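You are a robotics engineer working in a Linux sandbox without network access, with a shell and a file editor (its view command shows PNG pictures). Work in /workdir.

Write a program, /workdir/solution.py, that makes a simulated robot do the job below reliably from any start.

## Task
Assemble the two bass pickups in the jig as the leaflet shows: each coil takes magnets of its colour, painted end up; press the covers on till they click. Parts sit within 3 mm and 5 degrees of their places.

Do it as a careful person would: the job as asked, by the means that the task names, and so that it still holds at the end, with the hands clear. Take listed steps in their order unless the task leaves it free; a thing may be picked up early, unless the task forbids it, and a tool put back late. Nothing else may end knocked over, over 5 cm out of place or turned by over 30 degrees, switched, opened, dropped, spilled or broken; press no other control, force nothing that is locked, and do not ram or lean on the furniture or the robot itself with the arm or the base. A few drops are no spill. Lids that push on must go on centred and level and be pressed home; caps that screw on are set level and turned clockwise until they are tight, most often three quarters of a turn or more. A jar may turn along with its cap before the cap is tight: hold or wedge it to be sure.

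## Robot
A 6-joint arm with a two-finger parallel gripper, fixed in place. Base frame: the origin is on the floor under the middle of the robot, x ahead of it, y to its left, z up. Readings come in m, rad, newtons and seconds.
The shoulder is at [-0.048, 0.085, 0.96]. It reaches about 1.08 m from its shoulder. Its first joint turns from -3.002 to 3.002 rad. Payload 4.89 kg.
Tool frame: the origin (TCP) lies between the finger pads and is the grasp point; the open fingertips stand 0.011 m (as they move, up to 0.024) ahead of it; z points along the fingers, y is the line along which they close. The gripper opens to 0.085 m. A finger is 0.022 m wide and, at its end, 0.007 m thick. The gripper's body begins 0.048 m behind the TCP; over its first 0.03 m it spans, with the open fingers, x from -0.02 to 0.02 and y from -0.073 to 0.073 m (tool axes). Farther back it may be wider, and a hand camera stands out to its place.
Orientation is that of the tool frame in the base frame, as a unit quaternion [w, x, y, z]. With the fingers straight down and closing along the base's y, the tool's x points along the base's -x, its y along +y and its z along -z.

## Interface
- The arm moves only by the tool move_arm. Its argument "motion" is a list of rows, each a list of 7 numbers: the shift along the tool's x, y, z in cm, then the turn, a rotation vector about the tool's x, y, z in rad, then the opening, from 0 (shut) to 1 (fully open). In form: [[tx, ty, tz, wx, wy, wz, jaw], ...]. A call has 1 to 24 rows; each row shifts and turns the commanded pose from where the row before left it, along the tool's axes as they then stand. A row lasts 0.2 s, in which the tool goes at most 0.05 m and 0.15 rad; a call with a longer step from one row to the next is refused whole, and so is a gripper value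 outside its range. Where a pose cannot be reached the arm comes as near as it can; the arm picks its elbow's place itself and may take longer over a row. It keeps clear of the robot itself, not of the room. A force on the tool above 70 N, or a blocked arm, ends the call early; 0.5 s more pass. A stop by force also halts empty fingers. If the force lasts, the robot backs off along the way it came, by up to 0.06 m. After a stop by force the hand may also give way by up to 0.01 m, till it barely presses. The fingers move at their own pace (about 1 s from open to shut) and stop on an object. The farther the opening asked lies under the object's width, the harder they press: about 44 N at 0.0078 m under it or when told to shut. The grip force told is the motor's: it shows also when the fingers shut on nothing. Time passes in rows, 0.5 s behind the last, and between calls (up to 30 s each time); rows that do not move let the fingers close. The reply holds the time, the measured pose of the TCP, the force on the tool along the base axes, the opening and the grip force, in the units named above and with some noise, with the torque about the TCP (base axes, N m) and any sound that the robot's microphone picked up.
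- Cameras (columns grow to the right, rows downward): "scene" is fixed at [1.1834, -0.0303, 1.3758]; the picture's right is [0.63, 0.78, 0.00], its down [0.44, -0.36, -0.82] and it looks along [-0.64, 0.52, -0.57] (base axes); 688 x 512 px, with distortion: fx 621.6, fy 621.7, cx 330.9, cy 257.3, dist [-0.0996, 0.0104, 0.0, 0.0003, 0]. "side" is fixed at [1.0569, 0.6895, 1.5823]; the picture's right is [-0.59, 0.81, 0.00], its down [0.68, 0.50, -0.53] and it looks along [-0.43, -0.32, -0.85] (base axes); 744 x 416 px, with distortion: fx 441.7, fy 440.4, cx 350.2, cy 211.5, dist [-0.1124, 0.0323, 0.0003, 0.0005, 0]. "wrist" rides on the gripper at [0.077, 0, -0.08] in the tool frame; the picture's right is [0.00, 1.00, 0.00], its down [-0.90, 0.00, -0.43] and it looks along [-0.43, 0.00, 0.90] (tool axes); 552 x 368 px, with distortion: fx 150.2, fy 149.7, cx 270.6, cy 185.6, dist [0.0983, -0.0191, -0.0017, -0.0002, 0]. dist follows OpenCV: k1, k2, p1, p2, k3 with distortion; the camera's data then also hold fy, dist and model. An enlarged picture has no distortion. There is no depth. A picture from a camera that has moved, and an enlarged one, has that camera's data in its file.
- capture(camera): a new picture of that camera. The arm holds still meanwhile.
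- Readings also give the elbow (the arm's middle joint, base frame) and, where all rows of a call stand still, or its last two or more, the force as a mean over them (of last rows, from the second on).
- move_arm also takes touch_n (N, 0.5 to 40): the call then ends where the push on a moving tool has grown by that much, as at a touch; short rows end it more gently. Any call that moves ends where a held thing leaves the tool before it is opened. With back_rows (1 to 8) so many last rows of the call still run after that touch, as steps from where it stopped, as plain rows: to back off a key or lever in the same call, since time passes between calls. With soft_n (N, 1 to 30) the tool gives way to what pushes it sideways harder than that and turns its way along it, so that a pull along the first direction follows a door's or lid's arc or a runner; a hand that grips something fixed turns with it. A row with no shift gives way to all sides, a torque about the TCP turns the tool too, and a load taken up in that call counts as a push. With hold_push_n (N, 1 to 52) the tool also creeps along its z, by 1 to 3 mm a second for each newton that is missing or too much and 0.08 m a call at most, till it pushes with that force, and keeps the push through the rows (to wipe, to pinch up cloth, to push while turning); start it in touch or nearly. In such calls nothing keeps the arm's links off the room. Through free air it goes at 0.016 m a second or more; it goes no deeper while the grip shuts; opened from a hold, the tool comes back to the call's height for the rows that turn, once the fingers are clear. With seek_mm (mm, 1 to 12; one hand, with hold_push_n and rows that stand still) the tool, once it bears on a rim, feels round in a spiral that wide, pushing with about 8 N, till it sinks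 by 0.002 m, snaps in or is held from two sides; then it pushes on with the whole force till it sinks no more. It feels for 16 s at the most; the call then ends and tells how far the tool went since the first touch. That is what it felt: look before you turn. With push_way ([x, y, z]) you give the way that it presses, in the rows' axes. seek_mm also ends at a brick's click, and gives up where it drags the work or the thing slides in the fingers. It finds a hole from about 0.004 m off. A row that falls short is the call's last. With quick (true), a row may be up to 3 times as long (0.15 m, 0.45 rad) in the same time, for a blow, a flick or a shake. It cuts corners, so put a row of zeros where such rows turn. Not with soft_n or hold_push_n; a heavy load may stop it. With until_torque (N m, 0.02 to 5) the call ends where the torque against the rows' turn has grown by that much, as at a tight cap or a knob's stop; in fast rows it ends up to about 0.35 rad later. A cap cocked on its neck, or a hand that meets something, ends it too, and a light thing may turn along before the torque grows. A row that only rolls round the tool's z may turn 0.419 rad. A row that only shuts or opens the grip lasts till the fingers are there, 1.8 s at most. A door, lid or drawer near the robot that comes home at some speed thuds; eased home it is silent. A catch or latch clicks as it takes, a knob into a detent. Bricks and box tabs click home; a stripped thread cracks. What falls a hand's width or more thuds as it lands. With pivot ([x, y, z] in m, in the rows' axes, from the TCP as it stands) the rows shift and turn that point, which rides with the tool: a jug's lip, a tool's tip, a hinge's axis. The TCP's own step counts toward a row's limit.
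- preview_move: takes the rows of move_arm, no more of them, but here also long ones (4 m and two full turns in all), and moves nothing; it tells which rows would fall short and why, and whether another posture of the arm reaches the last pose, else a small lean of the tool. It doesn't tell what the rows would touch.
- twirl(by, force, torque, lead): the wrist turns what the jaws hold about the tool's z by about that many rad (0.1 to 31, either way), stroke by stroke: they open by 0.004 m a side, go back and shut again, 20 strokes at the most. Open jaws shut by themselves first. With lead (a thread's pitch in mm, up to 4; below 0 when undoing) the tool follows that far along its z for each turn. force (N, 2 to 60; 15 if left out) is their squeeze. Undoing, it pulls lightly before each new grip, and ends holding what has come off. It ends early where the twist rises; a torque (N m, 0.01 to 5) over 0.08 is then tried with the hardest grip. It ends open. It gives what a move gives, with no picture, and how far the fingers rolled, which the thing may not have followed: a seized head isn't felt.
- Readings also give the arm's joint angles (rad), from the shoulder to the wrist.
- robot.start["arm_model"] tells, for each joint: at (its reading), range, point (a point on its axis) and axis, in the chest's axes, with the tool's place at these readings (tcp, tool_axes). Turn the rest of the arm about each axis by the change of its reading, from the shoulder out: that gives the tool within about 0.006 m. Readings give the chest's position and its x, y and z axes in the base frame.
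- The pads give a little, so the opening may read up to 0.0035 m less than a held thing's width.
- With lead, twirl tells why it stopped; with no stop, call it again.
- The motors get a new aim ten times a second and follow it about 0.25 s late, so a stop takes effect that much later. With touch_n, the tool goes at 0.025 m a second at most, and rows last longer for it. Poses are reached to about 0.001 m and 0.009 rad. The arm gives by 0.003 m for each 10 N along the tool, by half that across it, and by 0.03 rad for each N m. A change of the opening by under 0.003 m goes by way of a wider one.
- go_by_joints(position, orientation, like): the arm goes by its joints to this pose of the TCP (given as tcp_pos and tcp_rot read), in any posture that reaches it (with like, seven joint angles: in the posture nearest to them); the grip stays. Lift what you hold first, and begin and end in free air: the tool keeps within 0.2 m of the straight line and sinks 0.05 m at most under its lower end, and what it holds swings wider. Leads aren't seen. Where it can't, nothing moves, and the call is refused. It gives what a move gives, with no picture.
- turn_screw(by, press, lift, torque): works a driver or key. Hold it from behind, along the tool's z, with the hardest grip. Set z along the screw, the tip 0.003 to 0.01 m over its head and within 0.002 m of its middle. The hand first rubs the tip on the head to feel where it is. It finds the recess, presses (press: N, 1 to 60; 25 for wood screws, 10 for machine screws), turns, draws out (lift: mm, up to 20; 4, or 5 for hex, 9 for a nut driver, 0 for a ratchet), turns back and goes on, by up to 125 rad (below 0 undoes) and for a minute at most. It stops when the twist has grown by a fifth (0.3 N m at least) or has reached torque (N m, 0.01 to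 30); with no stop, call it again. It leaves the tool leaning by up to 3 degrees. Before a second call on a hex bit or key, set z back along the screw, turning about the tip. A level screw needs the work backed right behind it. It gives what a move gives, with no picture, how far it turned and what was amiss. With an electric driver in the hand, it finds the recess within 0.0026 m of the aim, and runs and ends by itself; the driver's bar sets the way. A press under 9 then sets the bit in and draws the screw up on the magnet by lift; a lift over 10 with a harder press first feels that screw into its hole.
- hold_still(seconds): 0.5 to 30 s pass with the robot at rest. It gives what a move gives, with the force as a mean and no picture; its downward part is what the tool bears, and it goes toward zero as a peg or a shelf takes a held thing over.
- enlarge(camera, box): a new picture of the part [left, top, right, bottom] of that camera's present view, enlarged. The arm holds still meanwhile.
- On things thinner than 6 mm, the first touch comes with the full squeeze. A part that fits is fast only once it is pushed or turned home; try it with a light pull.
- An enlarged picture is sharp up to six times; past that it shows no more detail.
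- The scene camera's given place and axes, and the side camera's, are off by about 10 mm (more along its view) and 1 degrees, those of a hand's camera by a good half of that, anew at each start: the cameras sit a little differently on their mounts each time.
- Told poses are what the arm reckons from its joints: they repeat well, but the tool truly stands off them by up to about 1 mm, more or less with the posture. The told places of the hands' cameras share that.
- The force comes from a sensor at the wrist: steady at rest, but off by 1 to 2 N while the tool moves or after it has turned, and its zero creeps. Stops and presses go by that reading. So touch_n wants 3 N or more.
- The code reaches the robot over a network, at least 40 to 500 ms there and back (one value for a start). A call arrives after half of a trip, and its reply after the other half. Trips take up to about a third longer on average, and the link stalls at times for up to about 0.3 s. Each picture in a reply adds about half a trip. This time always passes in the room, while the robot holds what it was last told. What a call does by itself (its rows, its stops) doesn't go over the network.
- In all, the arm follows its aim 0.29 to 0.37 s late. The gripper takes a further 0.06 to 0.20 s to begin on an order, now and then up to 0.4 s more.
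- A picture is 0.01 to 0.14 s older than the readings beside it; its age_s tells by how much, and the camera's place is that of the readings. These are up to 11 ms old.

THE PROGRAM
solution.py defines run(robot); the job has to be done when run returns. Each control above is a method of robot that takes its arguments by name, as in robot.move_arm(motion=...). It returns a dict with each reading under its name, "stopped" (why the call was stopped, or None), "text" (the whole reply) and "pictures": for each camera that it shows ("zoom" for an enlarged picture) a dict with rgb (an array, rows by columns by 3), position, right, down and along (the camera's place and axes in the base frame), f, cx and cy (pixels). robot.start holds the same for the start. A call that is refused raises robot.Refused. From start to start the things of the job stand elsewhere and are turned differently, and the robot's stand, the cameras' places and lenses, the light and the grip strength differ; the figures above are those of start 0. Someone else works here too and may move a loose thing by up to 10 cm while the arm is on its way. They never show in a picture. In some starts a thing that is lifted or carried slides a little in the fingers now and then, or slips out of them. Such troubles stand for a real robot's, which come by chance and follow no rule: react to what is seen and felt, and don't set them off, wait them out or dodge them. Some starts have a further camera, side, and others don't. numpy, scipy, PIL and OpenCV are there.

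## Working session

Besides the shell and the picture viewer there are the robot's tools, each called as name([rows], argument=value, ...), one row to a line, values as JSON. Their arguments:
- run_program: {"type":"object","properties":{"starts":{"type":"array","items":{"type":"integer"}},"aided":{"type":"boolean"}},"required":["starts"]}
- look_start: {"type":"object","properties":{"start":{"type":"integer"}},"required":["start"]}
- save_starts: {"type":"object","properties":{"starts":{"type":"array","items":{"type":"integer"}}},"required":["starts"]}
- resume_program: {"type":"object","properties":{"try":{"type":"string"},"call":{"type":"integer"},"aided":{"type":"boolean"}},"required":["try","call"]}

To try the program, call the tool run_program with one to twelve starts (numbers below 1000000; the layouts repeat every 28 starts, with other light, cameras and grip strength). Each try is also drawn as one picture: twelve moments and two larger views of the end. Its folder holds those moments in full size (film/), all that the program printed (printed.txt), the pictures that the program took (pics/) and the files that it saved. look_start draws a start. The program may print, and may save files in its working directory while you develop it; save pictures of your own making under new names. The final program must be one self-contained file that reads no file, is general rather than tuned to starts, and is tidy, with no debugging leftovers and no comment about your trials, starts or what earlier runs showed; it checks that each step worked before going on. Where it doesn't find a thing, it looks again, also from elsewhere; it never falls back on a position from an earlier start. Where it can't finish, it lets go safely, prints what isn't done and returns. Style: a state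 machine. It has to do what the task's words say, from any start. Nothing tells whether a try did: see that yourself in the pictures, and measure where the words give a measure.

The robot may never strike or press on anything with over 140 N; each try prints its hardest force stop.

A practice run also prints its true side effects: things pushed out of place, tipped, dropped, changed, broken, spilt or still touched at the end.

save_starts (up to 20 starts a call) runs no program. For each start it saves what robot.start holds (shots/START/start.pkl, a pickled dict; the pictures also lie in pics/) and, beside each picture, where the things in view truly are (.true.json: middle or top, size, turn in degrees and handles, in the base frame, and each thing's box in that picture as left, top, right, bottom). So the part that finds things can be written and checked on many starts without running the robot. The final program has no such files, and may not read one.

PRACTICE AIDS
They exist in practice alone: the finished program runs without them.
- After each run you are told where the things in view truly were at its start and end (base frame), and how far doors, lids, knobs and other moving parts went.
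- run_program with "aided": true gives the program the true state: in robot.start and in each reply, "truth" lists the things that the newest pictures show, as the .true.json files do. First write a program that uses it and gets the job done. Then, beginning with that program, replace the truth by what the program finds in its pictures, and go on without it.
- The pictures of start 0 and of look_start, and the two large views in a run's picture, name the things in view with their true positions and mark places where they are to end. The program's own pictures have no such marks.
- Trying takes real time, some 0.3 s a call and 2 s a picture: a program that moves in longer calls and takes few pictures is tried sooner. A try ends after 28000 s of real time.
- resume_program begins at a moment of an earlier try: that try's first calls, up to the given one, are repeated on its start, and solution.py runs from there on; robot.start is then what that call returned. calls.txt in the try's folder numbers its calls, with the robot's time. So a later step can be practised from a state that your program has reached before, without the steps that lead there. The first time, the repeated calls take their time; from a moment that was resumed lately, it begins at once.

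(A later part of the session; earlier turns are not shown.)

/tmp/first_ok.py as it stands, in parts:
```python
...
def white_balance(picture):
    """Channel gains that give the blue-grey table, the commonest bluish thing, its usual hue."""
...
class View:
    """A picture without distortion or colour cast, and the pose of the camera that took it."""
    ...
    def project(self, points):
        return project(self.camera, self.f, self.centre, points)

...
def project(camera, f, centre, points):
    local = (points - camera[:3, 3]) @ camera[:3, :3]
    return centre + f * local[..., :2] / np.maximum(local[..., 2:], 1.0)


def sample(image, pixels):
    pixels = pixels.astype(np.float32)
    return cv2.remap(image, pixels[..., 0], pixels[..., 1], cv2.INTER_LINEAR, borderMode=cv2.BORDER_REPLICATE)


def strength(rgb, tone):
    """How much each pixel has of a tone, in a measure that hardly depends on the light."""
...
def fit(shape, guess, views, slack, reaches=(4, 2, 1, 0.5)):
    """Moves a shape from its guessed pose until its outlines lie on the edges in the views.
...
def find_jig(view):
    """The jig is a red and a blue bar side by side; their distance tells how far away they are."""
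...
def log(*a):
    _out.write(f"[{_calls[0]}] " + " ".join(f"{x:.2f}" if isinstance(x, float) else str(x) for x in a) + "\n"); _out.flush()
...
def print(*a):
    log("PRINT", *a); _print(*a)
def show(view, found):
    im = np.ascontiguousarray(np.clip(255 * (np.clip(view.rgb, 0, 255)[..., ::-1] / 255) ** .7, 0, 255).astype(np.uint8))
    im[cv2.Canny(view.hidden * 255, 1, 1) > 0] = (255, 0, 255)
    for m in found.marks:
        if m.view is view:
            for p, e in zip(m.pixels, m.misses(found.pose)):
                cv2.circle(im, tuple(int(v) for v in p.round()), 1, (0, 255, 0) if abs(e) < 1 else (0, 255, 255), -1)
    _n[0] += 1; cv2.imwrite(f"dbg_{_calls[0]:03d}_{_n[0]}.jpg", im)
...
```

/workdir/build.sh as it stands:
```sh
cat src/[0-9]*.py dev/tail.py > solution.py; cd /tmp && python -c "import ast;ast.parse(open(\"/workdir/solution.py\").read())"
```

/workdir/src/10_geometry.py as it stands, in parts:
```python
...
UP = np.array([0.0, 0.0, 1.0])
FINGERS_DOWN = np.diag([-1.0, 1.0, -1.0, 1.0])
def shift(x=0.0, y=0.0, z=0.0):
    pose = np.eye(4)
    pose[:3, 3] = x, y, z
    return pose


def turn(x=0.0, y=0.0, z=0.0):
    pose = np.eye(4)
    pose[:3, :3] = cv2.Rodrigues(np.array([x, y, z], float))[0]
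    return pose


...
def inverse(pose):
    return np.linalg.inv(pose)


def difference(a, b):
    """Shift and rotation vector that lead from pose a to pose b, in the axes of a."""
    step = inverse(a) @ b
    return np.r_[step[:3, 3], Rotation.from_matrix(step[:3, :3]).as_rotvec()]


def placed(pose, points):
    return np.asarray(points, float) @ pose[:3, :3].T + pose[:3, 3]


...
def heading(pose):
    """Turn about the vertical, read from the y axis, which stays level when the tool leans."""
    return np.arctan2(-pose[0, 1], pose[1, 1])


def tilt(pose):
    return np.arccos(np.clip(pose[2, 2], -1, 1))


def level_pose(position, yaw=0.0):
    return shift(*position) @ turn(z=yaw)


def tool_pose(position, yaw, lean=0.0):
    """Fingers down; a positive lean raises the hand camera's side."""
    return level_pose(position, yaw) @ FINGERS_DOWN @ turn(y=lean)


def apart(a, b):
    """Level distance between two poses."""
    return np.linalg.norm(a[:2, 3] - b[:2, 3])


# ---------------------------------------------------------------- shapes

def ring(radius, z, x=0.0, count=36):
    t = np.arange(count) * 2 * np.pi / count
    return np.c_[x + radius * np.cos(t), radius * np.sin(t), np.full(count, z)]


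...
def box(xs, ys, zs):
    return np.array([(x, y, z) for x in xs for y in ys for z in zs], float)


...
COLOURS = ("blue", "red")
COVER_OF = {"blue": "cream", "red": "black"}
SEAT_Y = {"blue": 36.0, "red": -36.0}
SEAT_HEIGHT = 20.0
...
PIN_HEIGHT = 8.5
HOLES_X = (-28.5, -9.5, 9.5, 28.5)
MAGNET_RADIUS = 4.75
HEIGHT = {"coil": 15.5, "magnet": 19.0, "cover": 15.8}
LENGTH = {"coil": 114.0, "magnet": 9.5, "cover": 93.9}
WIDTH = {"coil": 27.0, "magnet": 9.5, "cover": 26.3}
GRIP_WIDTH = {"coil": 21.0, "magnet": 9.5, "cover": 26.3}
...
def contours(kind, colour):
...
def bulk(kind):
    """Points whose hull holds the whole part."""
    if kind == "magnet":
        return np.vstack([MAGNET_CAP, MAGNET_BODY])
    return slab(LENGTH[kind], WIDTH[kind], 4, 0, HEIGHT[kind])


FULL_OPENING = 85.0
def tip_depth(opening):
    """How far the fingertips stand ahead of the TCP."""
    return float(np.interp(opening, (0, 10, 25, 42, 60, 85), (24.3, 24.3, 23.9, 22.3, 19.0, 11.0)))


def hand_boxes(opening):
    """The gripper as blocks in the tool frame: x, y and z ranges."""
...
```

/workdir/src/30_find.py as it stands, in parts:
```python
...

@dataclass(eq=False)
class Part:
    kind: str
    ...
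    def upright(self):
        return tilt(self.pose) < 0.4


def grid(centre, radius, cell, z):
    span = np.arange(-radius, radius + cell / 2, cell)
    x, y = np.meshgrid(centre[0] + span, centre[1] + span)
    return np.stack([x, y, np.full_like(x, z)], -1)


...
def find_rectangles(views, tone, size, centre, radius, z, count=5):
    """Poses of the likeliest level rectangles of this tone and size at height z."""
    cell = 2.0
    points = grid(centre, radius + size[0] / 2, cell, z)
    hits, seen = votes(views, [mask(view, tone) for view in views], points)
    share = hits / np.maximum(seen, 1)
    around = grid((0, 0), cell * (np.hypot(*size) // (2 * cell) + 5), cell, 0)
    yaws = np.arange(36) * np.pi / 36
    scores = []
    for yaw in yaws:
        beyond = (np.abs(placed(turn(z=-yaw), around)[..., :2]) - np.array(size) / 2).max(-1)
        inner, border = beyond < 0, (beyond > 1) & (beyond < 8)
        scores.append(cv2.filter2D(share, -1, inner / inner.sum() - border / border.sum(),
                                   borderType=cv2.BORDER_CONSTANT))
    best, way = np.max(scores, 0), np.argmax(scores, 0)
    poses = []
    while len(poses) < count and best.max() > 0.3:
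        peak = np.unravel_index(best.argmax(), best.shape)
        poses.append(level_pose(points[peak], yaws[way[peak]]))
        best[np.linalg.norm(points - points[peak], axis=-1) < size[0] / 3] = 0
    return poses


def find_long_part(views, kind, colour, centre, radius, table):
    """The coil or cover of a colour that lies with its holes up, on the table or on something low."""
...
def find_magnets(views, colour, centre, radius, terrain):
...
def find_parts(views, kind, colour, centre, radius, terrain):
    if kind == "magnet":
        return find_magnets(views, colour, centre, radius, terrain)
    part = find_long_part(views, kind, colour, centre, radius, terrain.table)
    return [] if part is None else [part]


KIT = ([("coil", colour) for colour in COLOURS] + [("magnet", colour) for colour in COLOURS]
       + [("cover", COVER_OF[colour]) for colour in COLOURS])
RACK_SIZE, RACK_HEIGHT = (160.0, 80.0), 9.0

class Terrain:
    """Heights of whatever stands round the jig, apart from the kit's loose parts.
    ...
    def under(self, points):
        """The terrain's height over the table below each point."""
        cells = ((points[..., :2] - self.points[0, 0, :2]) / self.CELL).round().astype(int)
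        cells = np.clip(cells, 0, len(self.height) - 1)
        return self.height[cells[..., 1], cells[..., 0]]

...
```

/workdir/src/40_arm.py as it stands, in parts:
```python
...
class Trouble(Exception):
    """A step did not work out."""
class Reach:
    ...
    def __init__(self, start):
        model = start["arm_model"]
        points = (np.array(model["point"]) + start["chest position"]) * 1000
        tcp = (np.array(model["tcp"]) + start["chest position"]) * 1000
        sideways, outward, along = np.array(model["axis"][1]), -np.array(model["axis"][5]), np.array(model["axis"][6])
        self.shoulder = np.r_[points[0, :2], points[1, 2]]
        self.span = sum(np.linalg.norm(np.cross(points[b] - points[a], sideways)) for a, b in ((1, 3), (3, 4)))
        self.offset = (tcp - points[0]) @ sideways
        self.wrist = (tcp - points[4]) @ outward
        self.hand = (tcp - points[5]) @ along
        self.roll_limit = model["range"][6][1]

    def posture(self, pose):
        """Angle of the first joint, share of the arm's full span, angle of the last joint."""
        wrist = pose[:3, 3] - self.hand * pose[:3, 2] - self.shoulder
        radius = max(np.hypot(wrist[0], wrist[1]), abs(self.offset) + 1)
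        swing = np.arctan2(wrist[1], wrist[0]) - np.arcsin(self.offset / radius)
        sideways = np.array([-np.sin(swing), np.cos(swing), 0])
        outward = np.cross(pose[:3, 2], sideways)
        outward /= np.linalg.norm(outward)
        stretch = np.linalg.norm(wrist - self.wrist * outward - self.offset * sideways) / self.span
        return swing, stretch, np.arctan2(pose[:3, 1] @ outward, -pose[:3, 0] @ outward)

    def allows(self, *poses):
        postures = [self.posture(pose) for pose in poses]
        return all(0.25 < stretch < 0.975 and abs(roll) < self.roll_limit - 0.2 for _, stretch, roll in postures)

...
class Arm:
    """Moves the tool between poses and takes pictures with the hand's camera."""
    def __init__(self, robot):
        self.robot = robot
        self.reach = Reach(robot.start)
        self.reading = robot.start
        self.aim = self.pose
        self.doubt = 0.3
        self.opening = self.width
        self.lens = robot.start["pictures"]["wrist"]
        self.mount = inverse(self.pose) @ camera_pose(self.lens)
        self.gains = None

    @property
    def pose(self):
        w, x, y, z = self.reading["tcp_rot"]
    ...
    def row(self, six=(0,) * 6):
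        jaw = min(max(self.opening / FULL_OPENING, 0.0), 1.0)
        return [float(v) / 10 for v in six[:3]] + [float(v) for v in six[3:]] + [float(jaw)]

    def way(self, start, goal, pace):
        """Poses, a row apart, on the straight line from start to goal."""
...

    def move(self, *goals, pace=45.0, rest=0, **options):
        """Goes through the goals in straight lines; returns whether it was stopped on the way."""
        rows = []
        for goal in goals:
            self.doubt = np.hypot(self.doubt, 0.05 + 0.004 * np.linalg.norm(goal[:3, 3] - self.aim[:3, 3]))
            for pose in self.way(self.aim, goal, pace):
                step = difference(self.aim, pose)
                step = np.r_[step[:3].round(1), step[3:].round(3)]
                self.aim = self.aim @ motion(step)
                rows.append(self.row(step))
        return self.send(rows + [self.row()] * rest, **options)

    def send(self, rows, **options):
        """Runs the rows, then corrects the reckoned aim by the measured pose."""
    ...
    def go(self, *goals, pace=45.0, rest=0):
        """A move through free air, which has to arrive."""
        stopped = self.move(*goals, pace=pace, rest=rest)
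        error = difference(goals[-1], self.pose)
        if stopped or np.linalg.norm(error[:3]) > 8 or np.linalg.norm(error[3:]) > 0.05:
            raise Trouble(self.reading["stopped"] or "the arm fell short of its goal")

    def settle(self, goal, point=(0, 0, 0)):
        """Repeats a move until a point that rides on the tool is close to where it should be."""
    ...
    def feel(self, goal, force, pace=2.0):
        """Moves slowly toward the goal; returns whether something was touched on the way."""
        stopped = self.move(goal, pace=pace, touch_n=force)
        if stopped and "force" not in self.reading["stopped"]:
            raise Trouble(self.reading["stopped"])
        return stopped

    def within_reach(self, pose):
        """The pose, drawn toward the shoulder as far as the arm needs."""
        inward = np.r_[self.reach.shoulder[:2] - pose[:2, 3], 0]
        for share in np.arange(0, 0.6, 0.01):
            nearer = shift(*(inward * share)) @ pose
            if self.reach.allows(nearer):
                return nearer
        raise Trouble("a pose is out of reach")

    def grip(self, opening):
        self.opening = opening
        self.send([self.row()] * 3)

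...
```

```bash
cd /workdir && cat > src/50_plan.py <<'E'
# ---------------------------------------------------------------- planning grasps

CAMERA_BOX = ((45, 105), (-25, 25), (-115, -58))
APPROACH_OPENING = {"coil": 33.0, "magnet": 20.0, "cover": 37.0}
TIP_HEIGHT = {"coil": 5.0, "magnet": 10.5, "cover": 5.0}
FINGER_WIDTH = 22.0
HOVER = 36.0

# Ways to put a part on the table, as its pose over a level spot.
STANDING = np.eye(4)
LYING = shift(z=MAGNET_RADIUS) @ turn(y=np.pi / 2) @ shift(z=-HEIGHT["magnet"] / 2)
UPSIDE_DOWN = shift(z=HEIGHT["magnet"]) @ turn(y=np.pi)


def hand_points(opening):
    """Points spread over the gripper and its camera, most densely at the fingertips."""
    points = []
    for block in hand_boxes(opening) + [CAMERA_BOX]:
        spacing = 4 if max(block[2]) > 0 else 16
        points.append(box(*(np.linspace(a, b, int(abs(b - a) / spacing) + 2) for a, b in block[:2]), block[2][1:]))
        points.append(box(*block[:2], np.linspace(*block[2], 6)))
    return np.vstack(points)


def gaps_to(part, points):
    """Distance from each of the points to a part."""
    local = placed(inverse(part.pose), points) - (0, 0, HEIGHT[part.kind] / 2)
    if part.kind == "magnet":
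        local = np.c_[np.hypot(local[:, 0], local[:, 1]), np.zeros(len(local)), local[:, 2]]
    beyond = np.abs(local) - np.array([LENGTH[part.kind], WIDTH[part.kind], HEIGHT[part.kind]]) / 2
    return np.linalg.norm(np.maximum(beyond, 0), axis=1) + np.minimum(beyond.max(1), 0)


def top_grasps(kind, pose):
    """Cost and tool pose of the ways to take a standing part by its sides."""
    if kind == "magnet":
        choices = [(yaw, 0.0) for yaw in np.arange(36) * np.pi / 18]
    else:
        choices = [(yaw, along) for yaw in (0, np.pi) for along in range(-30, 31, 10)]
    for lean in np.radians(np.arange(-28, 41, 4)):
        for yaw, along in choices:
            tips = pose @ tool_pose((along, 0, TIP_HEIGHT[kind] + 2 * abs(lean)), yaw, lean)
            yield (100 * abs(lean) + abs(along),
                   tips @ shift(x=np.clip(12 * lean, -4, 4), z=-tip_depth(GRIP_WIDTH[kind])))


def corner_grasp(spot, along, yaw, lean):
    """Tool pose with the fingers' lower corners just over the ground, beside a lying magnet."""
    corner = spot @ tool_pose((along, 0, 0.7), yaw, lean)
    return corner @ shift(x=np.copysign(FINGER_WIDTH / 2, lean), z=-tip_depth(GRIP_WIDTH["magnet"]))


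def raising_grasps(spot):
    """Grasps that lean over a lying magnet's painted end, so that a quarter turn stands it up."""
    for yaw, lean in ((0, 1.08), (np.pi, -0.5)):
        yield 0.0, corner_grasp(spot, FINGER_WIDTH * np.cos(lean) - 7, yaw, lean)


def shifting_grasps(spot):
    """Steep grasps that only take a lying magnet to where there is more room."""
    for yaw in (0, np.pi):
        for lean in np.radians(np.arange(-28, 41, 4)):
            yield 100 * abs(lean), corner_grasp(spot, np.copysign(7, lean) * np.cos(yaw), yaw, lean)


class Planner:
    """Chooses tool poses that the arm reaches and that leave the most room round the hand."""

    def __init__(self, arm, terrain, part, others):
        self.reach, self.terrain, self.part, self.others = arm.reach, terrain, part, others
        self.yaw = arm.reach.yaw(arm.aim)
        self.hand = hand_points(APPROACH_OPENING[part.kind])

    def crowding(self, tool):
        """A cost for how near the hand and wrist come to other parts and to the terrain."""
        points = np.vstack([placed(tool, self.hand), self.reach.wrist_points(tool)])
        ground, height = self.terrain.under(points), points[:, 2] - self.terrain.table
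        if height.min() < -1 or not self.reach.allows(tool, shift(z=HOVER + 10) @ tool):
            return np.inf
        sunk = np.clip(ground - height + 2, 0, 10) * (ground > 0)
        near = [part for part in self.others if np.linalg.norm(points[::20] - part.middle, axis=1).min() < 90]
        return (5 * sunk[height < 25].max(initial=0) + 30 * sunk.mean()
                + sum(max(10 - gaps_to(part, points).min(), 0) ** 3 / 5 for part in near))

    def cheapest(self, options, turning=1.0):
        """Of options (cost, tool poses...), the best one's total cost and first tool pose."""
        least, best = np.inf, None
        for cost, *tools in sorted(options, key=lambda option: option[0]):
            if cost >= least:
                break
            cost += turning * abs(self.reach.yaw(tools[0]) - self.yaw)
            for tool in tools:
                cost += self.crowding(tool) if cost < least else 0
            if cost < least:
                least, best = cost, tools[0]
        return least, best

    def grasp(self, turning=1.0):
        part = self.part
        if part.lying:
            spot = part.pose @ inverse(LYING)
            cost, tool = self.cheapest(raising_grasps(spot), turning)
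            return (cost, tool) if cost < 15 + turning else self.cheapest(shifting_grasps(spot), turning)
        return self.cheapest(top_grasps(part.kind, part.pose if part.upright else part.pose @ UPSIDE_DOWN), turning)

    def side_view(self, tool):
        """A pose near the one over a grasp, from which the camera sees the part another way."""
        over = shift(z=HOVER + 10) @ tool
        options = [(10 / abs(roll), over @ turn(z=roll), over @ turn(z=roll / 2)) for roll in (-1.5, -0.8, 0.8, 1.5)]
        best = self.cheapest(options)[1]
        return over @ shift(35, 35, -60) if best is None else best

    def free_spots(self):
        """Cost and pose of the empty places on the table."""
        terrain, need = self.terrain, LENGTH[self.part.kind] / 2 + 16
        points = terrain.points[::4, ::4].reshape(-1, 3)
        room = ndimage.distance_transform_edt(terrain.height == 0)[::4, ::4].ravel() * terrain.CELL
        for other in self.others:
            room = np.minimum(room, gaps_to(other, points))
        costs = np.maximum(need + 35 - room, 0) + np.linalg.norm(points - self.part.middle, axis=1) / 30
        for k in [k for k in np.argsort(costs) if room[k] > need][:80]:
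            for yaw in np.arange(12) * np.pi / 6:
                yield costs[k], level_pose(points[k], yaw)

    def set_down(self, held):
        """Tool pose that puts the held part on a free spot, or a magnet one stage nearer to standing."""
        slant = np.pi - tilt(held)
        options = []
        for cost, spot in self.free_spots():
            if self.part.upright or slant < 1.1:
                options.append((cost, spot @ STANDING @ inverse(held)))
            elif self.part.lying:
                options += [(cost, spot @ LYING @ inverse(held), then) for _, then in raising_grasps(spot)]
            else:
                options += [(cost, spot @ shift(z=3) @ turn(y=topple) @ UPSIDE_DOWN @ inverse(held))
                            for topple in (-0.7, 0.7)]
        tool = self.cheapest(options)[1]
        if tool is None:
            raise Trouble(f"there is no room to put the {self.part.name} down")
        return tool


E
cat > src/60_job.py <<'E'
# ---------------------------------------------------------------- the job

@dataclass(eq=False)
class Step:
    """One part to be fitted; place is its pose in the jig."""
    kind: str
    colour: str
    seat: str
    place: np.ndarray
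    done: bool = False
    setbacks: int = 0


def leaflet_steps():
    steps = [Step("coil", seat, seat, shift(0, SEAT_Y[seat], 0)) for seat in COLOURS]
    steps += [Step("magnet", seat, seat, shift(x, SEAT_Y[seat], 2)) for seat in COLOURS for x in HOLES_X]
    return steps + [Step("cover", COVER_OF[seat], seat, shift(0, SEAT_Y[seat], 3)) for seat in COLOURS]


def shows_in_place(view, step, place):
    """Whether a view from above shows the step's part at its place."""
    if step.kind == "magnet":
        disc = np.vstack([ring(radius, z) for radius in (1, 2, 3) for z in (15.5, 19)])
        return (strength(sample(view.rgb, view.project(placed(place, disc))[None]), step.colour) > 0.1).mean() > 0.9
    found = fit(contours(step.kind, step.colour)[:1], place, [view], (3, 3, 1, 0.02, 0.02, 0.05), (3, 1.5, 0.7))
    error = difference(place, found.pose)
    return found.support[0] > 0.5 and np.linalg.norm(error[:2]) < 1.5 and abs(error[5]) < 0.03


# Heading and lean of the tool, and where the jig then lies in the tool frame.
CALIBRATION_VIEWS = ((0.5, 0.0, (45, 0, 190)), (-1.2, -0.4, (40, 0, 90)), (-0.3, -0.35, (35, 0, 90)),
                     (0.0, 0.0, (50, 70, 110)), (0.0, 0.0, (20, 0, 75)), (0.0, 0.0, (50, -70, 110)),
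                     (0.0, 0.4, (50, 0, 110)), (1.5, -0.3, (35, -45, 100)), (3.1, 0.0, (20, 0, 75)),
                     (2.9, 0.4, (40, 0, 80)), (1.6, 0.0, (50, 80, 150)), (1.6, 0.0, (50, -80, 150)))
# Spots to look at, from the jig, and the tool's heading; the second lot is for a part that is missing.
SURVEY_SPOTS = ((170, 60, 1.57), (170, -130, 1.57), (10, -130, 1.57),
                (-150, -130, 1.57), (-150, 60, 1.57), (10, 60, 1.57))
SEARCH_SPOTS = ((-120, 110, 0.3), (-280, 110, 0.3), (-280, -200, 0.3), (-60, -220, 0.3), (120, -220, 0.3),
                (300, -150, 0.3), (300, 110, 0.3), (120, 110, 0.3), (60, -40, 0.3))
# How high over its place a part first meets the pins, the hole's rim or the coil.
ENTRY = {"coil": PIN_HEIGHT, "magnet": 13.5, "cover": 12.5}
CARRY_HEIGHT = 50.0
SQUEEZE = 7.0
MOST_SETBACKS = 10


class Job:
    """The state machine: each state is a method that returns the next one, or None at the end."""

    def __init__(self, robot):
        self.robot = robot
        self.arm = Arm(robot)
        self.steps = leaflet_steps()
        self.step = self.steps[0]
        self.jig = self.terrain = None
        self.calibrated = False
        self.loose = []
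        self.part = self.tool = self.held = None

    def run(self):
        state = self.locate_jig
        while state is not None:
            try:
                state = state()
            except (Trouble, self.robot.Refused) as trouble:
                print(f"{state.__name__}: {trouble}")
                self.step.setbacks += 1
                state = self.recover if self.step.setbacks <= MOST_SETBACKS else self.finish

    # -------- helpers

    @property
    def table(self):
        return self.jig[2, 3] - SEAT_HEIGHT

    @property
    def place(self):
        return self.jig @ self.step.place

    @property
    def holding(self):
        return self.held is not None and self.arm.width > GRIP_WIDTH[self.part.kind] - SQUEEZE / 2

    def fitted(self):
        return [Part(step.kind, step.colour, self.jig @ step.place) for step in self.steps if step.done]

    def planner(self, part):
        return Planner(self.arm, self.terrain, part, [p for p in self.loose if p is not part] + self.fitted())

    def candidates(self):
        return [part for part in self.loose if (part.kind, part.colour) == (self.step.kind, self.step.colour)]

    def travel(self, goal):
        """Up, across above everything low, and down to the goal."""
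        arm = self.arm
        lowest = hand_points(arm.opening)
        if self.held is not None:
            lowest = np.vstack([lowest, placed(self.held, bulk(self.part.kind))])
        ends = [arm.within_reach(shift(z=max(self.table + CARRY_HEIGHT - placed(pose, lowest)[:, 2].min(), 0)) @ pose)
                for pose in (arm.aim, goal)]
        arm.go(*ends, goal, rest=2, pace=45 if self.held is None else 25)

    def look_at_table(self, spots):
        views = []
        for x, y, yaw in spots:
            spot = self.jig @ level_pose((x, y, -SEAT_HEIGHT), yaw)
            self.travel(self.arm.within_reach(spot @ FINGERS_DOWN @ shift(-52, 0, -200)))
            views.append(self.arm.picture(placed(spot, box((-135, 135), (-190, 190), (0,)))))
        return views

    def tool_for_place(self):
        """The tool pose that brings the held part to its place, the fingers across the coil."""
        options = [(0.0, self.place @ turn(z=yaw) @ inverse(self.held)) for yaw in (0, np.pi)]
        tool = Planner(self.arm, self.terrain, self.part, []).cheapest(options, turning=5)[1]
        if tool is None:
            raise Trouble(f"the {self.part.name} can't be fitted as it is held")
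        return tool

    def let_go(self):
        self.arm.grip(GRIP_WIDTH[self.part.kind] + 8)
        self.held = None

    # -------- states

    def locate_jig(self):
        """Finds the jig roughly, in any camera; after a miss, from another pose of the arm."""
        arm = self.arm
        if self.step.setbacks:
            swing = (0.7, 0.1, 1.3)[self.step.setbacks % 3]
            arm.go(tool_pose(arm.reach.shoulder + (550 * np.cos(swing), 550 * np.sin(swing), 150), swing), rest=2)
        for camera in self.robot.start["pictures"]:
            picture = self.robot.capture(camera=camera)["pictures"][camera]
            found = find_jig(View(picture, white_balance(picture)))
            if found is not None:
                self.jig = level_pose(found.pose[:3, 3], heading(found.pose))
                return self.calibrate
        raise Trouble("no camera shows the jig")

    def calibrate(self):
        """Looks at the jig from all round, which tells its pose and how the hand's camera sits."""
        arm = self.arm
        sightings = []
        for yaw, lean, offset in CALIBRATION_VIEWS:
            pose = arm.within_reach(tool_pose(self.jig[:3, 3], yaw, lean) @ inverse(shift(*offset)))
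            arm.go(shift(z=max(pose[2, 3] - arm.aim[2, 3], 0)) @ arm.aim, pose, rest=2)
            if arm.gains is None:
                arm.picture(self.jig[:3, 3] + ring(200, 0))
            sighting = find_jig(arm.picture(self.jig[:3, 3] + ring(86 if sightings else 125, 0)))
            if sighting is not None:
                sightings.append(sighting)
                self.jig = sighting.pose
            elif not sightings:
                raise Trouble("the jig is not under the hand")
        arm.mount, self.jig, scatter = calibrate(arm.mount, sightings)
        log("cal", len(sightings), self.jig[:3, 3], heading(self.jig) * 1000, scatter, arm.mount[:3, 3])
        if len(sightings) < 7 or scatter > 0.7:
            raise Trouble("the views of the jig are too few or disagree")
        self.calibrated = True
        return self.survey

    def survey(self):
        """Finds the loose parts and what stands round them."""
        self.arm.opening = APPROACH_OPENING["magnet"]
        wanted = {(step.kind, step.colour) for step in self.steps if not step.done}
        views = []
        for spots in (SURVEY_SPOTS, SEARCH_SPOTS):
            views += self.look_at_table(spots)
            self.loose, self.terrain = find_kit(views, self.jig, sorted(wanted), self.fitted())
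            log("survey", len(views), "; ".join(f"{p.name} {p.middle.round().astype(int)} {p.support:.2f} {np.degrees(tilt(p.pose)):.0f}" for p in self.loose))
            if len(self.loose) >= sum(not step.done for step in self.steps) and self.candidates():
                break
        if not self.candidates():
            raise Trouble(f"no loose {self.step.colour} {self.step.kind} is in sight")
        return self.choose

    def choose(self):
        """Takes the leaflet's next step and the part for it that is easiest to get."""
        if all(step.done for step in self.steps):
            return self.finish
        self.step = next(step for step in self.steps if not step.done)
        if not self.candidates():
            return self.survey
        options = [(*self.planner(part).grasp(), part) for part in self.candidates()]
        cost, self.tool, self.part = min(options, key=lambda option: option[0] + 100 * (not option[2].upright))
        if self.tool is None:
            raise Trouble(f"the {self.part.name} is out of reach")
        log("choose", self.part.name, self.part.middle, "cost", cost, "yaw", heading(self.tool), "lean", np.degrees(np.arcsin(self.tool[2, 0])))
        return self.examine

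    def examine(self):
        """Measures the part from close by and from two sides, the last time right over the grasp."""
        arm, part = self.arm, self.part
        arm.opening = APPROACH_OPENING[part.kind]
        views = []
        for pose in (self.planner(part).side_view(self.tool), shift(z=HOVER) @ self.tool):
            self.travel(arm.within_reach(pose))
            views.append(arm.picture(around(part.points, 14)))
        found = [seen for seen in find_parts(views, part.kind, part.colour, part.middle, 14, self.terrain)
                 if np.linalg.norm(seen.middle - part.middle) < 14]
        if not found:
            raise Trouble(f"the {part.name} is not where it was")
        log("examine", found[0].middle - part.middle, "foot", found[0].pose[2, 3] - self.table, "tilt", tilt(found[0].pose), found[0].support)
        part.pose = found[0].pose
        if tilt(part.pose) < 0.04:
            part.pose = level_pose(part.pose[:3, 3], heading(part.pose))
        planned, self.tool = self.tool, self.planner(part).grasp(turning=20)[1]
        if self.tool is None or np.linalg.norm(difference(planned, self.tool)[3:]) > 0.5:
            self.step.setbacks += 1
            return self.choose if self.step.setbacks <= MOST_SETBACKS else self.finish
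        return self.grasp

    def grasp(self):
        """Lowers the fingers round the part, feeling for anything in their way, and shuts them."""
        arm, part = self.arm, self.part
        arm.go(shift(z=HOVER) @ self.tool, shift(z=18) @ self.tool)
        if arm.feel(shift(z=-3 * part.lying) @ self.tool, 5, pace=4):
            short = arm.pose[2, 3] - self.tool[2, 3]
            log(" touched early", short)
            if short > (3 if part.lying else 5.5):
                raise Trouble("the fingers met something on their way down")
            arm.move(shift(z=0.9) @ arm.aim)
        arm.grip(GRIP_WIDTH[part.kind] - SQUEEZE)
        if abs(arm.width - GRIP_WIDTH[part.kind]) > 3:
            raise Trouble(f"the fingers did not close on the {part.name}")
        self.held = inverse(arm.pose) @ part.pose
        log("grasp", arm.width, arm.reading["grip_force"], arm.force, "held", self.held[:3, 3])
        self.held = squared_by_fingers(self.held, part.kind)
        return self.carry if part.upright else self.set_down

    def carry(self):
        """Brings the part over its place and sees how it now sits in the fingers."""
        arm, part = self.arm, self.part
        self.travel(shift(z=ENTRY[part.kind] + 14) @ self.tool_for_place())
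        pose = arm.pose @ self.held
        view = arm.picture(around(placed(pose, bulk(part.kind)), 10))
        found = find_in_hand(view, part, pose)
        seen = inverse(arm.pose) @ found.pose
        log(" inhand", seen[:3, 3] - self.held[:3, 3], self.held[:3, :3] @ difference(self.held, seen)[3:] * 57.3, found.support, arm.width)
        show(view, found)
        if not self.holding or found.support.mean() < 0.5:
            raise Trouble(f"the {part.name} is not seen in the fingers")
        self.held = seen
        return self.insert

    def insert(self):
        """Lowers the part into place; where it catches, pushes and then feels round for the way in."""
        arm, kind = self.arm, self.part.kind
        tool = self.tool_for_place()
        ends = placed(self.held, [(side * LENGTH[kind] / 2, 0, 0) for side in (-1, 1)])
        home = 0.0
        if kind == "magnet":
            fingertips = placed(tool, hand_points(arm.width))[:, 2].min()
            home = np.clip(self.place[2, 3] + ENTRY[kind] + 2 - fingertips, 2, ENTRY[kind] - 4)

        def height():
            return arm.pose[2, 3] - tool[2, 3] - home

        arm.heard.clear()
        arm.settle(shift(z=ENTRY[kind] + 2.5) @ tool, ends)
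        log(" settled", (placed(arm.pose, ends) - placed(tool, ends)).mean(0), arm.force)
        touched = arm.feel(shift(z=home - 0.5) @ tool, 6, pace=1.5)
        log(" down", touched, (placed(arm.pose, ends) - placed(tool, ends)).mean(0), height())
        if kind != "magnet" or height() > 1.5:
            arm.push(10)
            log(" push", height(), arm.force)
        if height() > 2 and not arm.heard:
            arm.push(14, seek_mm=3)
            log(" SEEK", height(), (placed(arm.pose, ends) - placed(tool, ends)).mean(0), arm.force)
        if height() > (4 if kind == "cover" else 2) and not arm.heard:
            raise Trouble(f"the {self.part.name} does not go in")
        self.let_go()
        self.loose.remove(self.part)
        return self.press

    def press(self):
        """Presses the part home with the fingertips; the height at which they stop tells whether it is."""
        arm, kind = self.arm, self.step.kind
        top = self.place @ shift(z=HEIGHT[kind])
        opening = 13.0 if kind == "cover" else 0.5
        yaw = np.pi * round((heading(arm.aim) - heading(top)) / np.pi)
        goal = top @ tool_pose(UP * tip_depth(opening), yaw)
        self.travel(shift(z=11) @ goal)
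        arm.grip(opening)
        if not arm.feel(shift(z=-3) @ goal, 4, pace=2):
            raise Trouble(f"the {self.step.colour} {kind} is not under the fingers")
        log(" touch", arm.pose[2, 3] - goal[2, 3])
        for force in (20, 35, 48) if kind == "cover" else (8,):
            arm.push(force)
            if "snap" in arm.heard:
                break
        proud = arm.pose[2, 3] - goal[2, 3]
        log(" pressed", force, proud, arm.heard)
        arm.move(shift(z=11) @ goal)
        if abs(proud) > 1.8:
            raise Trouble(f"the {self.step.colour} {kind} is {proud:.1f} mm off its height")
        self.step.done = True
        return self.review

    def review(self):
        """Checks by eye, if in doubt from a second side, that what was fitted is in place."""
        covered = [step.seat for step in self.steps if step.kind == "cover" and (step.done or step is self.step)]
        doubted = [step for step in self.steps if (step.done or step is self.step)
                   and not (step.kind != "cover" and step.seat in covered)]
        for yaw in (np.pi / 2, 0):
            self.travel(self.arm.within_reach(self.jig @ tool_pose(UP * 90, yaw) @ shift(x=-60)))
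            view = self.arm.picture(placed(self.jig, box((-70, 70), (-60, 60), (0, 20))))
            doubted = [step for step in doubted if not shows_in_place(view, step, self.jig @ step.place)]
            if not doubted:
                break
            log(" REVIEW doubts", [(s.colour, s.kind, s.done) for s in doubted])
        if not self.step.done and self.step not in doubted and self.step.setbacks % 2:
            return self.press
        lost = [step for step in doubted if step.done]
        for step in lost:
            step.done = False
        if lost:
            raise Trouble(f"a {lost[0].colour} {lost[0].kind} is not seen in its place")
        return self.choose

    def set_down(self):
        """Puts the held part on a free spot of the table, to be taken anew."""
        arm, part = self.arm, self.part
        tool = self.planner(part).set_down(self.held)
        self.travel(shift(z=10) @ tool)
        touched = arm.feel(shift(z=-5) @ tool, 3.5, pace=1.5)
        part.pose = arm.pose @ self.held
        log("set down", part.middle, np.degrees(tilt(part.pose)), touched, arm.pose[2, 3] - tool[2, 3], "yaw", heading(tool), "lean", np.degrees(np.arcsin(tool[2, 0])))
        self.let_go()
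        arm.go(arm.aim @ shift(z=-12))
        return self.choose

    def recover(self):
        """Frees the hand after a setback and forgets where the loose parts were."""
        arm = self.arm
        if not self.calibrated:
            return self.locate_jig
        arm.send([arm.row()] * 3)
        if self.holding:
            return self.set_down
        self.held = None
        arm.grip(min(arm.width + 5, FULL_OPENING))
        self.loose = []
        return self.review

    def finish(self):
        """Lets go of anything still held, takes the hand clear and tells what is left to do."""
        arm = self.arm
        try:
            if self.holding:
                arm.feel(shift(z=self.table - arm.aim[2, 3]) @ arm.aim, 4, pace=4)
                self.let_go()
            arm.move(arm.within_reach(shift(z=100) @ arm.aim))
        except (Trouble, self.robot.Refused) as trouble:
            print(f"finish: {trouble}")
        left = [f"{step.colour} {step.kind}" for step in self.steps if not step.done]
        print("Not fitted: " + ", ".join(left) if left else "Both pickups are assembled.")


def run(robot):
    Job(robot).run()
E
python - <<'E'
p='/workdir/src/10_geometry.py'; s=open(p).read()
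s=s.replace('''def apart(a, b):
    """Level distance between two poses."""
    return np.linalg.norm(a[:2, 3] - b[:2, 3])


''','')
s=s.replace('''@dataclass
class Contour:''','''def around(points, margin):
    return np.vstack([points + offset for offset in ring(margin, 0, count=8)])


@dataclass
class Contour:''')
open(p,'w').write(s)
p='/workdir/src/30_find.py'; s=open(p).read()
s=s.replace('''        return tilt(self.pose) < 0.4
''','''        return tilt(self.pose) < 0.8

    @property
    def lying(self):
        return 0.8 <= tilt(self.pose) < 2.4
''')
s=s.replace('''KIT = ([("coil", colour) for colour in COLOURS] + [("magnet", colour) for colour in COLOURS]
       + [("cover", COVER_OF[colour]) for colour in COLOURS])
''','')
s=s.replace("    around = grid((0, 0), cell","    window = grid((0, 0), cell").replace("placed(turn(z=-yaw), around)","placed(turn(z=-yaw), window)")
s+='''def find_kit(views, jig, wanted, fitted):
    """The loose parts of the wanted kinds and colours, and the terrain round them."""
    centre = jig[:3, 3]
    loose = [find_long_part(views, kind, colour, centre, 380, centre[2] - SEAT_HEIGHT)
             for kind, colour in wanted if kind != "magnet"]
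    loose = [part for part in loose if part is not None]
    terrain = Terrain(views, jig, loose + fitted)
    for colour in [colour for kind, colour in wanted if kind == "magnet"]:
        loose += [magnet for magnet in find_magnets(views, colour, centre, 420, terrain)
                  if all(np.linalg.norm(magnet.middle - other.middle) > 6 for other in fitted)]
    return loose, Terrain(views, jig, loose + fitted)


def squared_by_fingers(held, kind):
    """A part's pose in the tool frame once the pads have centred it and turned it square to them."""
    middle = placed(held, (0, 0, HEIGHT[kind] / 2))
    pitch = np.arctan2(held[0, 2], held[2, 2])
    return shift(middle[0], 0, middle[2]) @ turn(y=pitch) @ shift(z=-HEIGHT[kind] / 2)


def find_in_hand(view, part, expected):
    """Fits a held part, which may have slid or turned between the pads."""
    shape = contours(part.kind, part.colour)
    if part.kind == "magnet":
        return fit(shape, expected, [view], (1, 0.1, 1, 0.003, 0.05, 0), (3, 2, 1, 0.5))
    return fit(shape, expected, [view], (3, 0.5, 3, 0.02, 0.1, 0.02), (5, 3, 2, 1, 0.5))


'''
open(p,'w').write(s)
p='/workdir/src/40_arm.py'; s=open(p).read()
s=s.replace('''        self.roll_limit = model["range"][6][1]

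    def posture(self, pose):
        """Angle of the first joint, share of the arm's full span, angle of the last joint."""
        wrist = pose[:3, 3] - self.hand * pose[:3, 2] - self.shoulder
        radius = max(np.hypot(wrist[0], wrist[1]), abs(self.offset) + 1)
        swing = np.arctan2(wrist[1], wrist[0]) - np.arcsin(self.offset / radius)
        sideways = np.array([-np.sin(swing), np.cos(swing), 0])
        outward = np.cross(pose[:3, 2], sideways)
        outward /= np.linalg.norm(outward)
        stretch = np.linalg.norm(wrist - self.wrist * outward - self.offset * sideways) / self.span
        return swing, stretch, np.arctan2(pose[:3, 1] @ outward, -pose[:3, 0] @ outward)
''','''        self.forearm_offset = (points[4] - tcp) @ sideways
        self.roll_limit = model["range"][6][1]

    def wrist_frame(self, pose):
        """The wrist's centre from the shoulder, the first joint's angle, and the wrist's two axes."""
        wrist = pose[:3, 3] - self.hand * pose[:3, 2] - self.shoulder
        radius = max(np.hypot(wrist[0], wrist[1]), abs(self.offset) + 1)
        swing = np.arctan2(wrist[1], wrist[0]) - np.arcsin(self.offset / radius)
        sideways = np.array([-np.sin(swing), np.cos(swing), 0])
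        outward = np.cross(pose[:3, 2], sideways)
        return wrist, swing, sideways, outward / np.linalg.norm(outward)

    def posture(self, pose):
        """Angle of the first joint, share of the arm's full span, angle of the last joint."""
        wrist, swing, sideways, outward = self.wrist_frame(pose)
        stretch = np.linalg.norm(wrist - self.wrist * outward - self.offset * sideways) / self.span
        return swing, stretch, np.arctan2(pose[:3, 1] @ outward, -pose[:3, 0] @ outward)

    def wrist_points(self, pose):
        """Points a little under the housings of the wrist's three joints."""
        wrist, _, sideways, outward = self.wrist_frame(pose)
        joints = self.shoulder + np.cumsum([wrist, -self.wrist * outward, self.forearm_offset * sideways], 0)
        return around(joints - 90 * UP, 55)
''')
s=s.replace('''        self.gains = None

''','''        self.gains = None
        self.heard = ""

''',1)
s=s.replace('''**options)
            if self.reading["stopped"]:''','''**options)
            self.heard += str(self.reading.get("heard") or "")
            if self.reading["stopped"]:''')
s=s.replace('''    def within_reach(self, pose):
        """The pose, drawn toward the shoulder as far as the arm needs."""
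        inward = np.r_[self.reach.shoulder[:2] - pose[:2, 3], 0]
        for share in np.arange(0, 0.6, 0.01):
            nearer = shift(*(inward * share)) @ pose
            if self.reach.allows(nearer):
                return nearer
''','''    def push(self, force, **options):
        """Pushes straight down with this force for a second."""
        down = [float(v) for v in -self.pose[2, :3]]
        self.send([self.row()] * 5, hold_push_n=force, push_way=down, **options)

    def within_reach(self, pose):
        """The pose, drawn toward the shoulder or rolled as far as the arm needs."""
        inward = np.r_[self.reach.shoulder[:2] - pose[:2, 3], 0]
        for share in sorted(np.arange(-0.6, 0.6, 0.01).round(2), key=abs):
            for roll in (0, -0.1, 0.1, -0.35, 0.35):
                nearer = shift(*(inward * share)) @ pose @ turn(z=roll)
                if self.reach.allows(nearer):
                    return nearer
''')
open(p,'w').write(s)
p='/workdir/src/60_job.py'; s=open(p).read()
s=s.replace("arm.heard.clear()",'arm.heard = ""').replace("and not arm.heard",'and "snap" not in arm.heard')
open(p,'w').write(s)
E
sh build.sh
```

```text
(no output)
```

run_program(starts=[27,16,18,1])

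```text
start 27: the program ran to its end; ended at 501 s after 260 calls; force stops 0; side effects: none; picture: runs/012_start27/film.png
truly, at the start (base frame, m): red pickup coil middle [0.506, 0.364, 0.748], turned 85.0 degrees; red pole magnet middle [0.681, 0.326, 0.75], turned -9.0 degrees; red pole magnet middle [0.558, 0.289, 0.75], turned -130.0 degrees; red pole magnet middle [0.662, 0.434, 0.75], turned 64.0 degrees; red pole magnet middle [0.771, 0.424, 0.75], turned 14.0 degrees; blue pickup coil middle [0.445, 0.564, 0.748], turned 107.0 degrees; blue pole magnet middle [0.628, 0.416, 0.75], turned 81.0 degrees; blue pole magnet middle [0.642, 0.368, 0.75], turned 13.0 degrees; blue pole magnet middle [0.668, 0.655, 0.745], turned 26.0 degrees; blue pole magnet middle [0.581, 0.386, 0.75], turned -89.0 degrees; black pickup cover middle [0.388, 0.428, 0.748], turned 24.0 degrees; cream pickup cover middle [0.401, 0.288, 0.748], turned 50.0 degrees
truly, at the end (base frame, m): red pickup coil middle [0.565, 0.469, 0.768], turned 180.0 degrees; red pole magnet middle [0.681, 0.326, 0.75], turned -9.0 degrees; red pole magnet middle [0.558, 0.289, 0.75], turned -130.0 degrees; red pole magnet middle [0.662, 0.434, 0.75], turned 64.0 degrees; red pole magnet middle [0.771, 0.424, 0.75], turned 14.0 degrees; blue pickup coil middle [0.565, 0.541, 0.768], turned 180.0 degrees; blue pole magnet middle [0.556, 0.541, 0.772], turned 3.0 degrees; blue pole magnet middle [0.575, 0.541, 0.772], turned -49.0 degrees; blue pole magnet middle [0.4, 0.544, 0.745], turned 79.0 degrees; blue pole magnet middle [0.537, 0.541, 0.772], turned 1.0 degrees; black pickup cover middle [0.388, 0.428, 0.748], turned 24.0 degrees; cream pickup cover middle [0.401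, 0.288, 0.748], turned 50.0 degrees; leaflet middle [0.588, 0.801, 0.873], turned -5.0 degrees; magnet rack middle [0.7, 0.56, 0.744], turned 25.0 degrees; spare gear wheel middle [0.755, 0.335, 0.744], turned -180.0 degrees
examine: the blue magnet is not where it was
examine: the blue magnet is not where it was
grasp: the fingers met something on their way down
set_down: there is no room to put the blue magnet down
set_down: there is no room to put the blue magnet down
set_down: there is no room to put the blue magnet down
set_down: there is no room to put the blue magnet down
set_down: there is no room to put the blue magnet down
set_down: there is no room to put the blue magnet down
set_down: there is no room to put the blue magnet down
set_down: there is no room to put the blue magnet down
Not fitted: blue magnet, red magnet, red magnet, red magnet, red magnet, cream cover, black cover

start 16: the program ran to its end; ended at 625 s after 371 calls; force stops 0; side effects: none; picture: runs/012_start16/film.png
truly, at the start (base frame, m): red pickup coil middle [0.541, 0.527, 0.748], turned -83.0 degrees; red pole magnet middle [0.747, 0.404, 0.75], turned 149.0 degrees; red pole magnet middle [0.852, 0.427, 0.752], turned 35.0 degrees; red pole magnet middle [0.661, 0.356, 0.75], turned -114.0 degrees; red pole magnet middle [0.628, 0.551, 0.75], turned -19.0 degrees; blue pickup coil middle [0.48, 0.446, 0.748], turned 96.0 degrees; blue pole magnet middle [0.774, 0.255, 0.75], turned -172.0 degrees; blue pole magnet middle [0.706, 0.355, 0.75], turned -16.0 degrees; blue pole magnet middle [0.795, 0.361, 0.75], turned -60.0 degrees; blue pole magnet middle [0.712, 0.554, 0.75], turned -9.0 degrees; black pickup cover middle [0.59, 0.329, 0.748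], turned -148.0 degrees; cream pickup cover middle [0.703, 0.29, 0.748], turned -152.0 degrees; spare gear wheel middle [0.855, 0.285, 0.744], turned 180.0 degrees
truly, at the end (base frame, m): red pickup coil middle [0.665, 0.419, 0.768], turned 0.0 degrees; red pole magnet middle [0.693, 0.419, 0.772], turned 147.0 degrees; red pole magnet middle [0.675, 0.419, 0.772], turned 123.0 degrees; red pole magnet middle [0.655, 0.419, 0.772], turned -168.0 degrees; red pole magnet middle [0.636, 0.419, 0.772], turned 75.0 degrees; blue pickup coil middle [0.665, 0.491, 0.768], turned 180.0 degrees; blue pole magnet middle [0.675, 0.491, 0.772], turned -79.0 degrees; blue pole magnet middle [0.656, 0.491, 0.772], turned 78.0 degrees; blue pole magnet middle [0.694, 0.491, 0.772], turned -56.0 degrees; blue pole magnet middle [0.637, 0.491, 0.772], turned 78.0 degrees; black pickup cover middle [0.665, 0.419, 0.771], turned 180.0 degrees; cream pickup cover middle [0.665, 0.491, 0.771], turned -180.0 degrees; leaflet middle [0.728, 0.731, 0.873], turned -10.0 degrees; magnet rack middle [0.823, 0.487, 0.744], turned 6.0 degrees; scrap tray middle [0.96, 0.485, 0.754], turned 0.0 degrees; spare gear wheel middle [0.855, 0.285, 0.744], turned 180.0 degrees
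carry: stopped in row 16: the held thing left the tool; the commanded pose is now the measured one
Both pickups are assembled.

start 18: the program ran to its end; ended at 912 s after 472 calls; force stops 0; side effects: none; picture: runs/012_start18/film.png
truly, at the start (base frame, m): red pickup coil middle [0.694, 0.357, 0.748], turned -5.0 degrees; red pole magnet middle [0.694, 0.312, 0.75], turned 175.0 degrees; red pole magnet middle [0.61, 0.391, 0.75], turned 65.0 degrees; red pole magnet middle [0.749, 0.65, 0.75], turned 28.0 degrees; red pole magnet middle [0.561, 0.411, 0.75], turned -70.0 degrees; blue pickup coil middle [0.467, 0.619, 0.748], turned -25.0 degrees; blue pole magnet middle [0.51, 0.48, 0.75], turned 3.0 degrees; blue pole magnet middle [0.562, 0.642, 0.75], turned -127.0 degrees; blue pole magnet middle [0.622, 0.652, 0.75], turned 149.0 degrees; blue pole magnet middle [0.87, 0.637, 0.75], turned 35.0 degrees; black pickup cover middle [0.466, 0.451, 0.748], turned 79.0 degrees; cream pickup cover middle [0.527, 0.301, 0.748], turned -133.0 degrees
truly, at the end (base frame, m): red pickup coil middle [0.634, 0.382, 0.748], turned -17.0 degrees; red pole magnet middle [0.694, 0.312, 0.75], turned 175.0 degrees; red pole magnet middle [0.595, 0.372, 0.745], turned 161.0 degrees; red pole magnet middle [0.749, 0.65, 0.75], turned 28.0 degrees; red pole magnet middle [0.561, 0.411, 0.75], turned -70.0 degrees; blue pickup coil middle [0.615, 0.541, 0.768], turned 0.0 degrees; blue pole magnet middle [0.51, 0.48, 0.75], turned 3.0 degrees; blue pole magnet middle [0.562, 0.642, 0.75], turned -127.0 degrees; blue pole magnet middle [0.622, 0.652, 0.75], turned 149.0 degrees; blue pole magnet middle [0.87, 0.637, 0.75], turned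 35.0 degrees; black pickup cover middle [0.466, 0.451, 0.748], turned 79.0 degrees; cream pickup cover middle [0.527, 0.301, 0.748], turned -133.0 degrees; magnet rack middle [0.76, 0.505, 0.744], turned 0.0 degrees; thumb nut middle [0.929, 0.397, 0.818], turned 180.0 degrees; brass gear wheel middle [0.929, 0.397, 0.805], turned 180.0 degrees; thumb nut middle [0.929, 0.343, 0.818], turned 180.0 degrees
examine: the blue coil is not where it was
carry: stopped in row 11: the held thing left the tool; the commanded pose is now the measured one
survey: no loose red coil is in sight
survey: no loose red coil is in sight
survey: no loose red coil is in sight
survey: no loose red coil is in sight
survey: no loose red coil is in sight
survey: no loose red coil is in sight
survey: no loose red coil is in sight
survey: no loose red coil is in sight
survey: no loose red coil is in sight
survey: no loose red coil is in sight
Not fitted: red coil, blue magnet, blue magnet, blue magnet, blue magnet, red magnet, red magnet, red magnet, red magnet, cream cover, black cover

start 1: the program ran to its end; ended at 114 s after 60 calls; force stops 0; side effects: none; picture: runs/012_start1/film.png
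truly, at the start (base frame, m): red pickup coil middle [0.399, 0.517, 0.748], turned -74.0 degrees; red pole magnet middle [0.646, 0.371, 0.75], turned -176.0 degrees; red pole magnet middle [0.562, 0.597, 0.75], turned 43.0 degrees; red pole magnet middle [0.603, 0.443, 0.75], turned 71.0 degrees; red pole magnet middle [0.517, 0.342, 0.75], turned -139.0 degrees; blue pickup coil middle [0.311, 0.547, 0.748], turned 81.0 degrees; blue pole magnet middle [0.512, 0.371, 0.75], turned 15.0 degrees; blue pole magnet middle [0.528, 0.425, 0.75], turned 66.0 degrees; blue pole magnet middle [0.547, 0.35, 0.75], turned -162.0 degrees; blue pole magnet middle [0.746, 0.603, 0.75], turned -15.0 degrees; black pickup cover middle [0.512, 0.285, 0.748], turned -9.0 degrees; cream pickup cover middle [0.425, 0.368, 0.748], turned -126.0 degrees
truly, at the end (base frame, m): red pickup coil middle [0.399, 0.517, 0.748], turned -74.0 degrees; red pole magnet middle [0.646, 0.371, 0.75], turned -176.0 degrees; red pole magnet middle [0.562, 0.597, 0.75], turned 43.0 degrees; red pole magnet middle [0.603, 0.443, 0.75], turned 71.0 degrees; red pole magnet middle [0.517, 0.342, 0.75], turned -139.0 degrees; blue pickup coil middle [0.56, 0.542, 0.775], turned -180.0 degrees; blue pole magnet middle [0.512, 0.371, 0.75], turned 15.0 degrees; blue pole magnet middle [0.528, 0.425, 0.75], turned 66.0 degrees; blue pole magnet middle [0.547, 0.35, 0.75], turned -162.0 degrees; blue pole magnet middle [0.746, 0.603, 0.75], turned -15.0 degrees; black pickup cover middle [0.512, 0.285, 0.748], turned -9.0 degrees; cream pickup cover middle [0.425, 0.368, 0.748], turned -126.0 degrees; magnet rack middle [0.66, 0.505, 0.744], turned 0.0 degrees; leaflet middle [0.529, 0.767, 0.873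], turned 1.0 degrees; spare gear wheel middle [0.705, 0.335, 0.744], turned 180.0 degrees; scrap tray middle [0.81, 0.535, 0.754], turned 0.0 degrees
carry: the blue coil is not seen in the fingers
set_down: there is no room to put the blue coil down
set_down: there is no room to put the blue coil down
set_down: there is no room to put the blue coil down
set_down: there is no room to put the blue coil down
set_down: there is no room to put the blue coil down
set_down: there is no room to put the blue coil down
set_down: there is no room to put the blue coil down
set_down: there is no room to put the blue coil down
set_down: there is no room to put the blue coil down
set_down: there is no room to put the blue coil down
Not fitted: blue coil, red coil, blue magnet, blue magnet, blue magnet, blue magnet, red magnet, red magnet, red magnet, red magnet, cream cover, black cover
```

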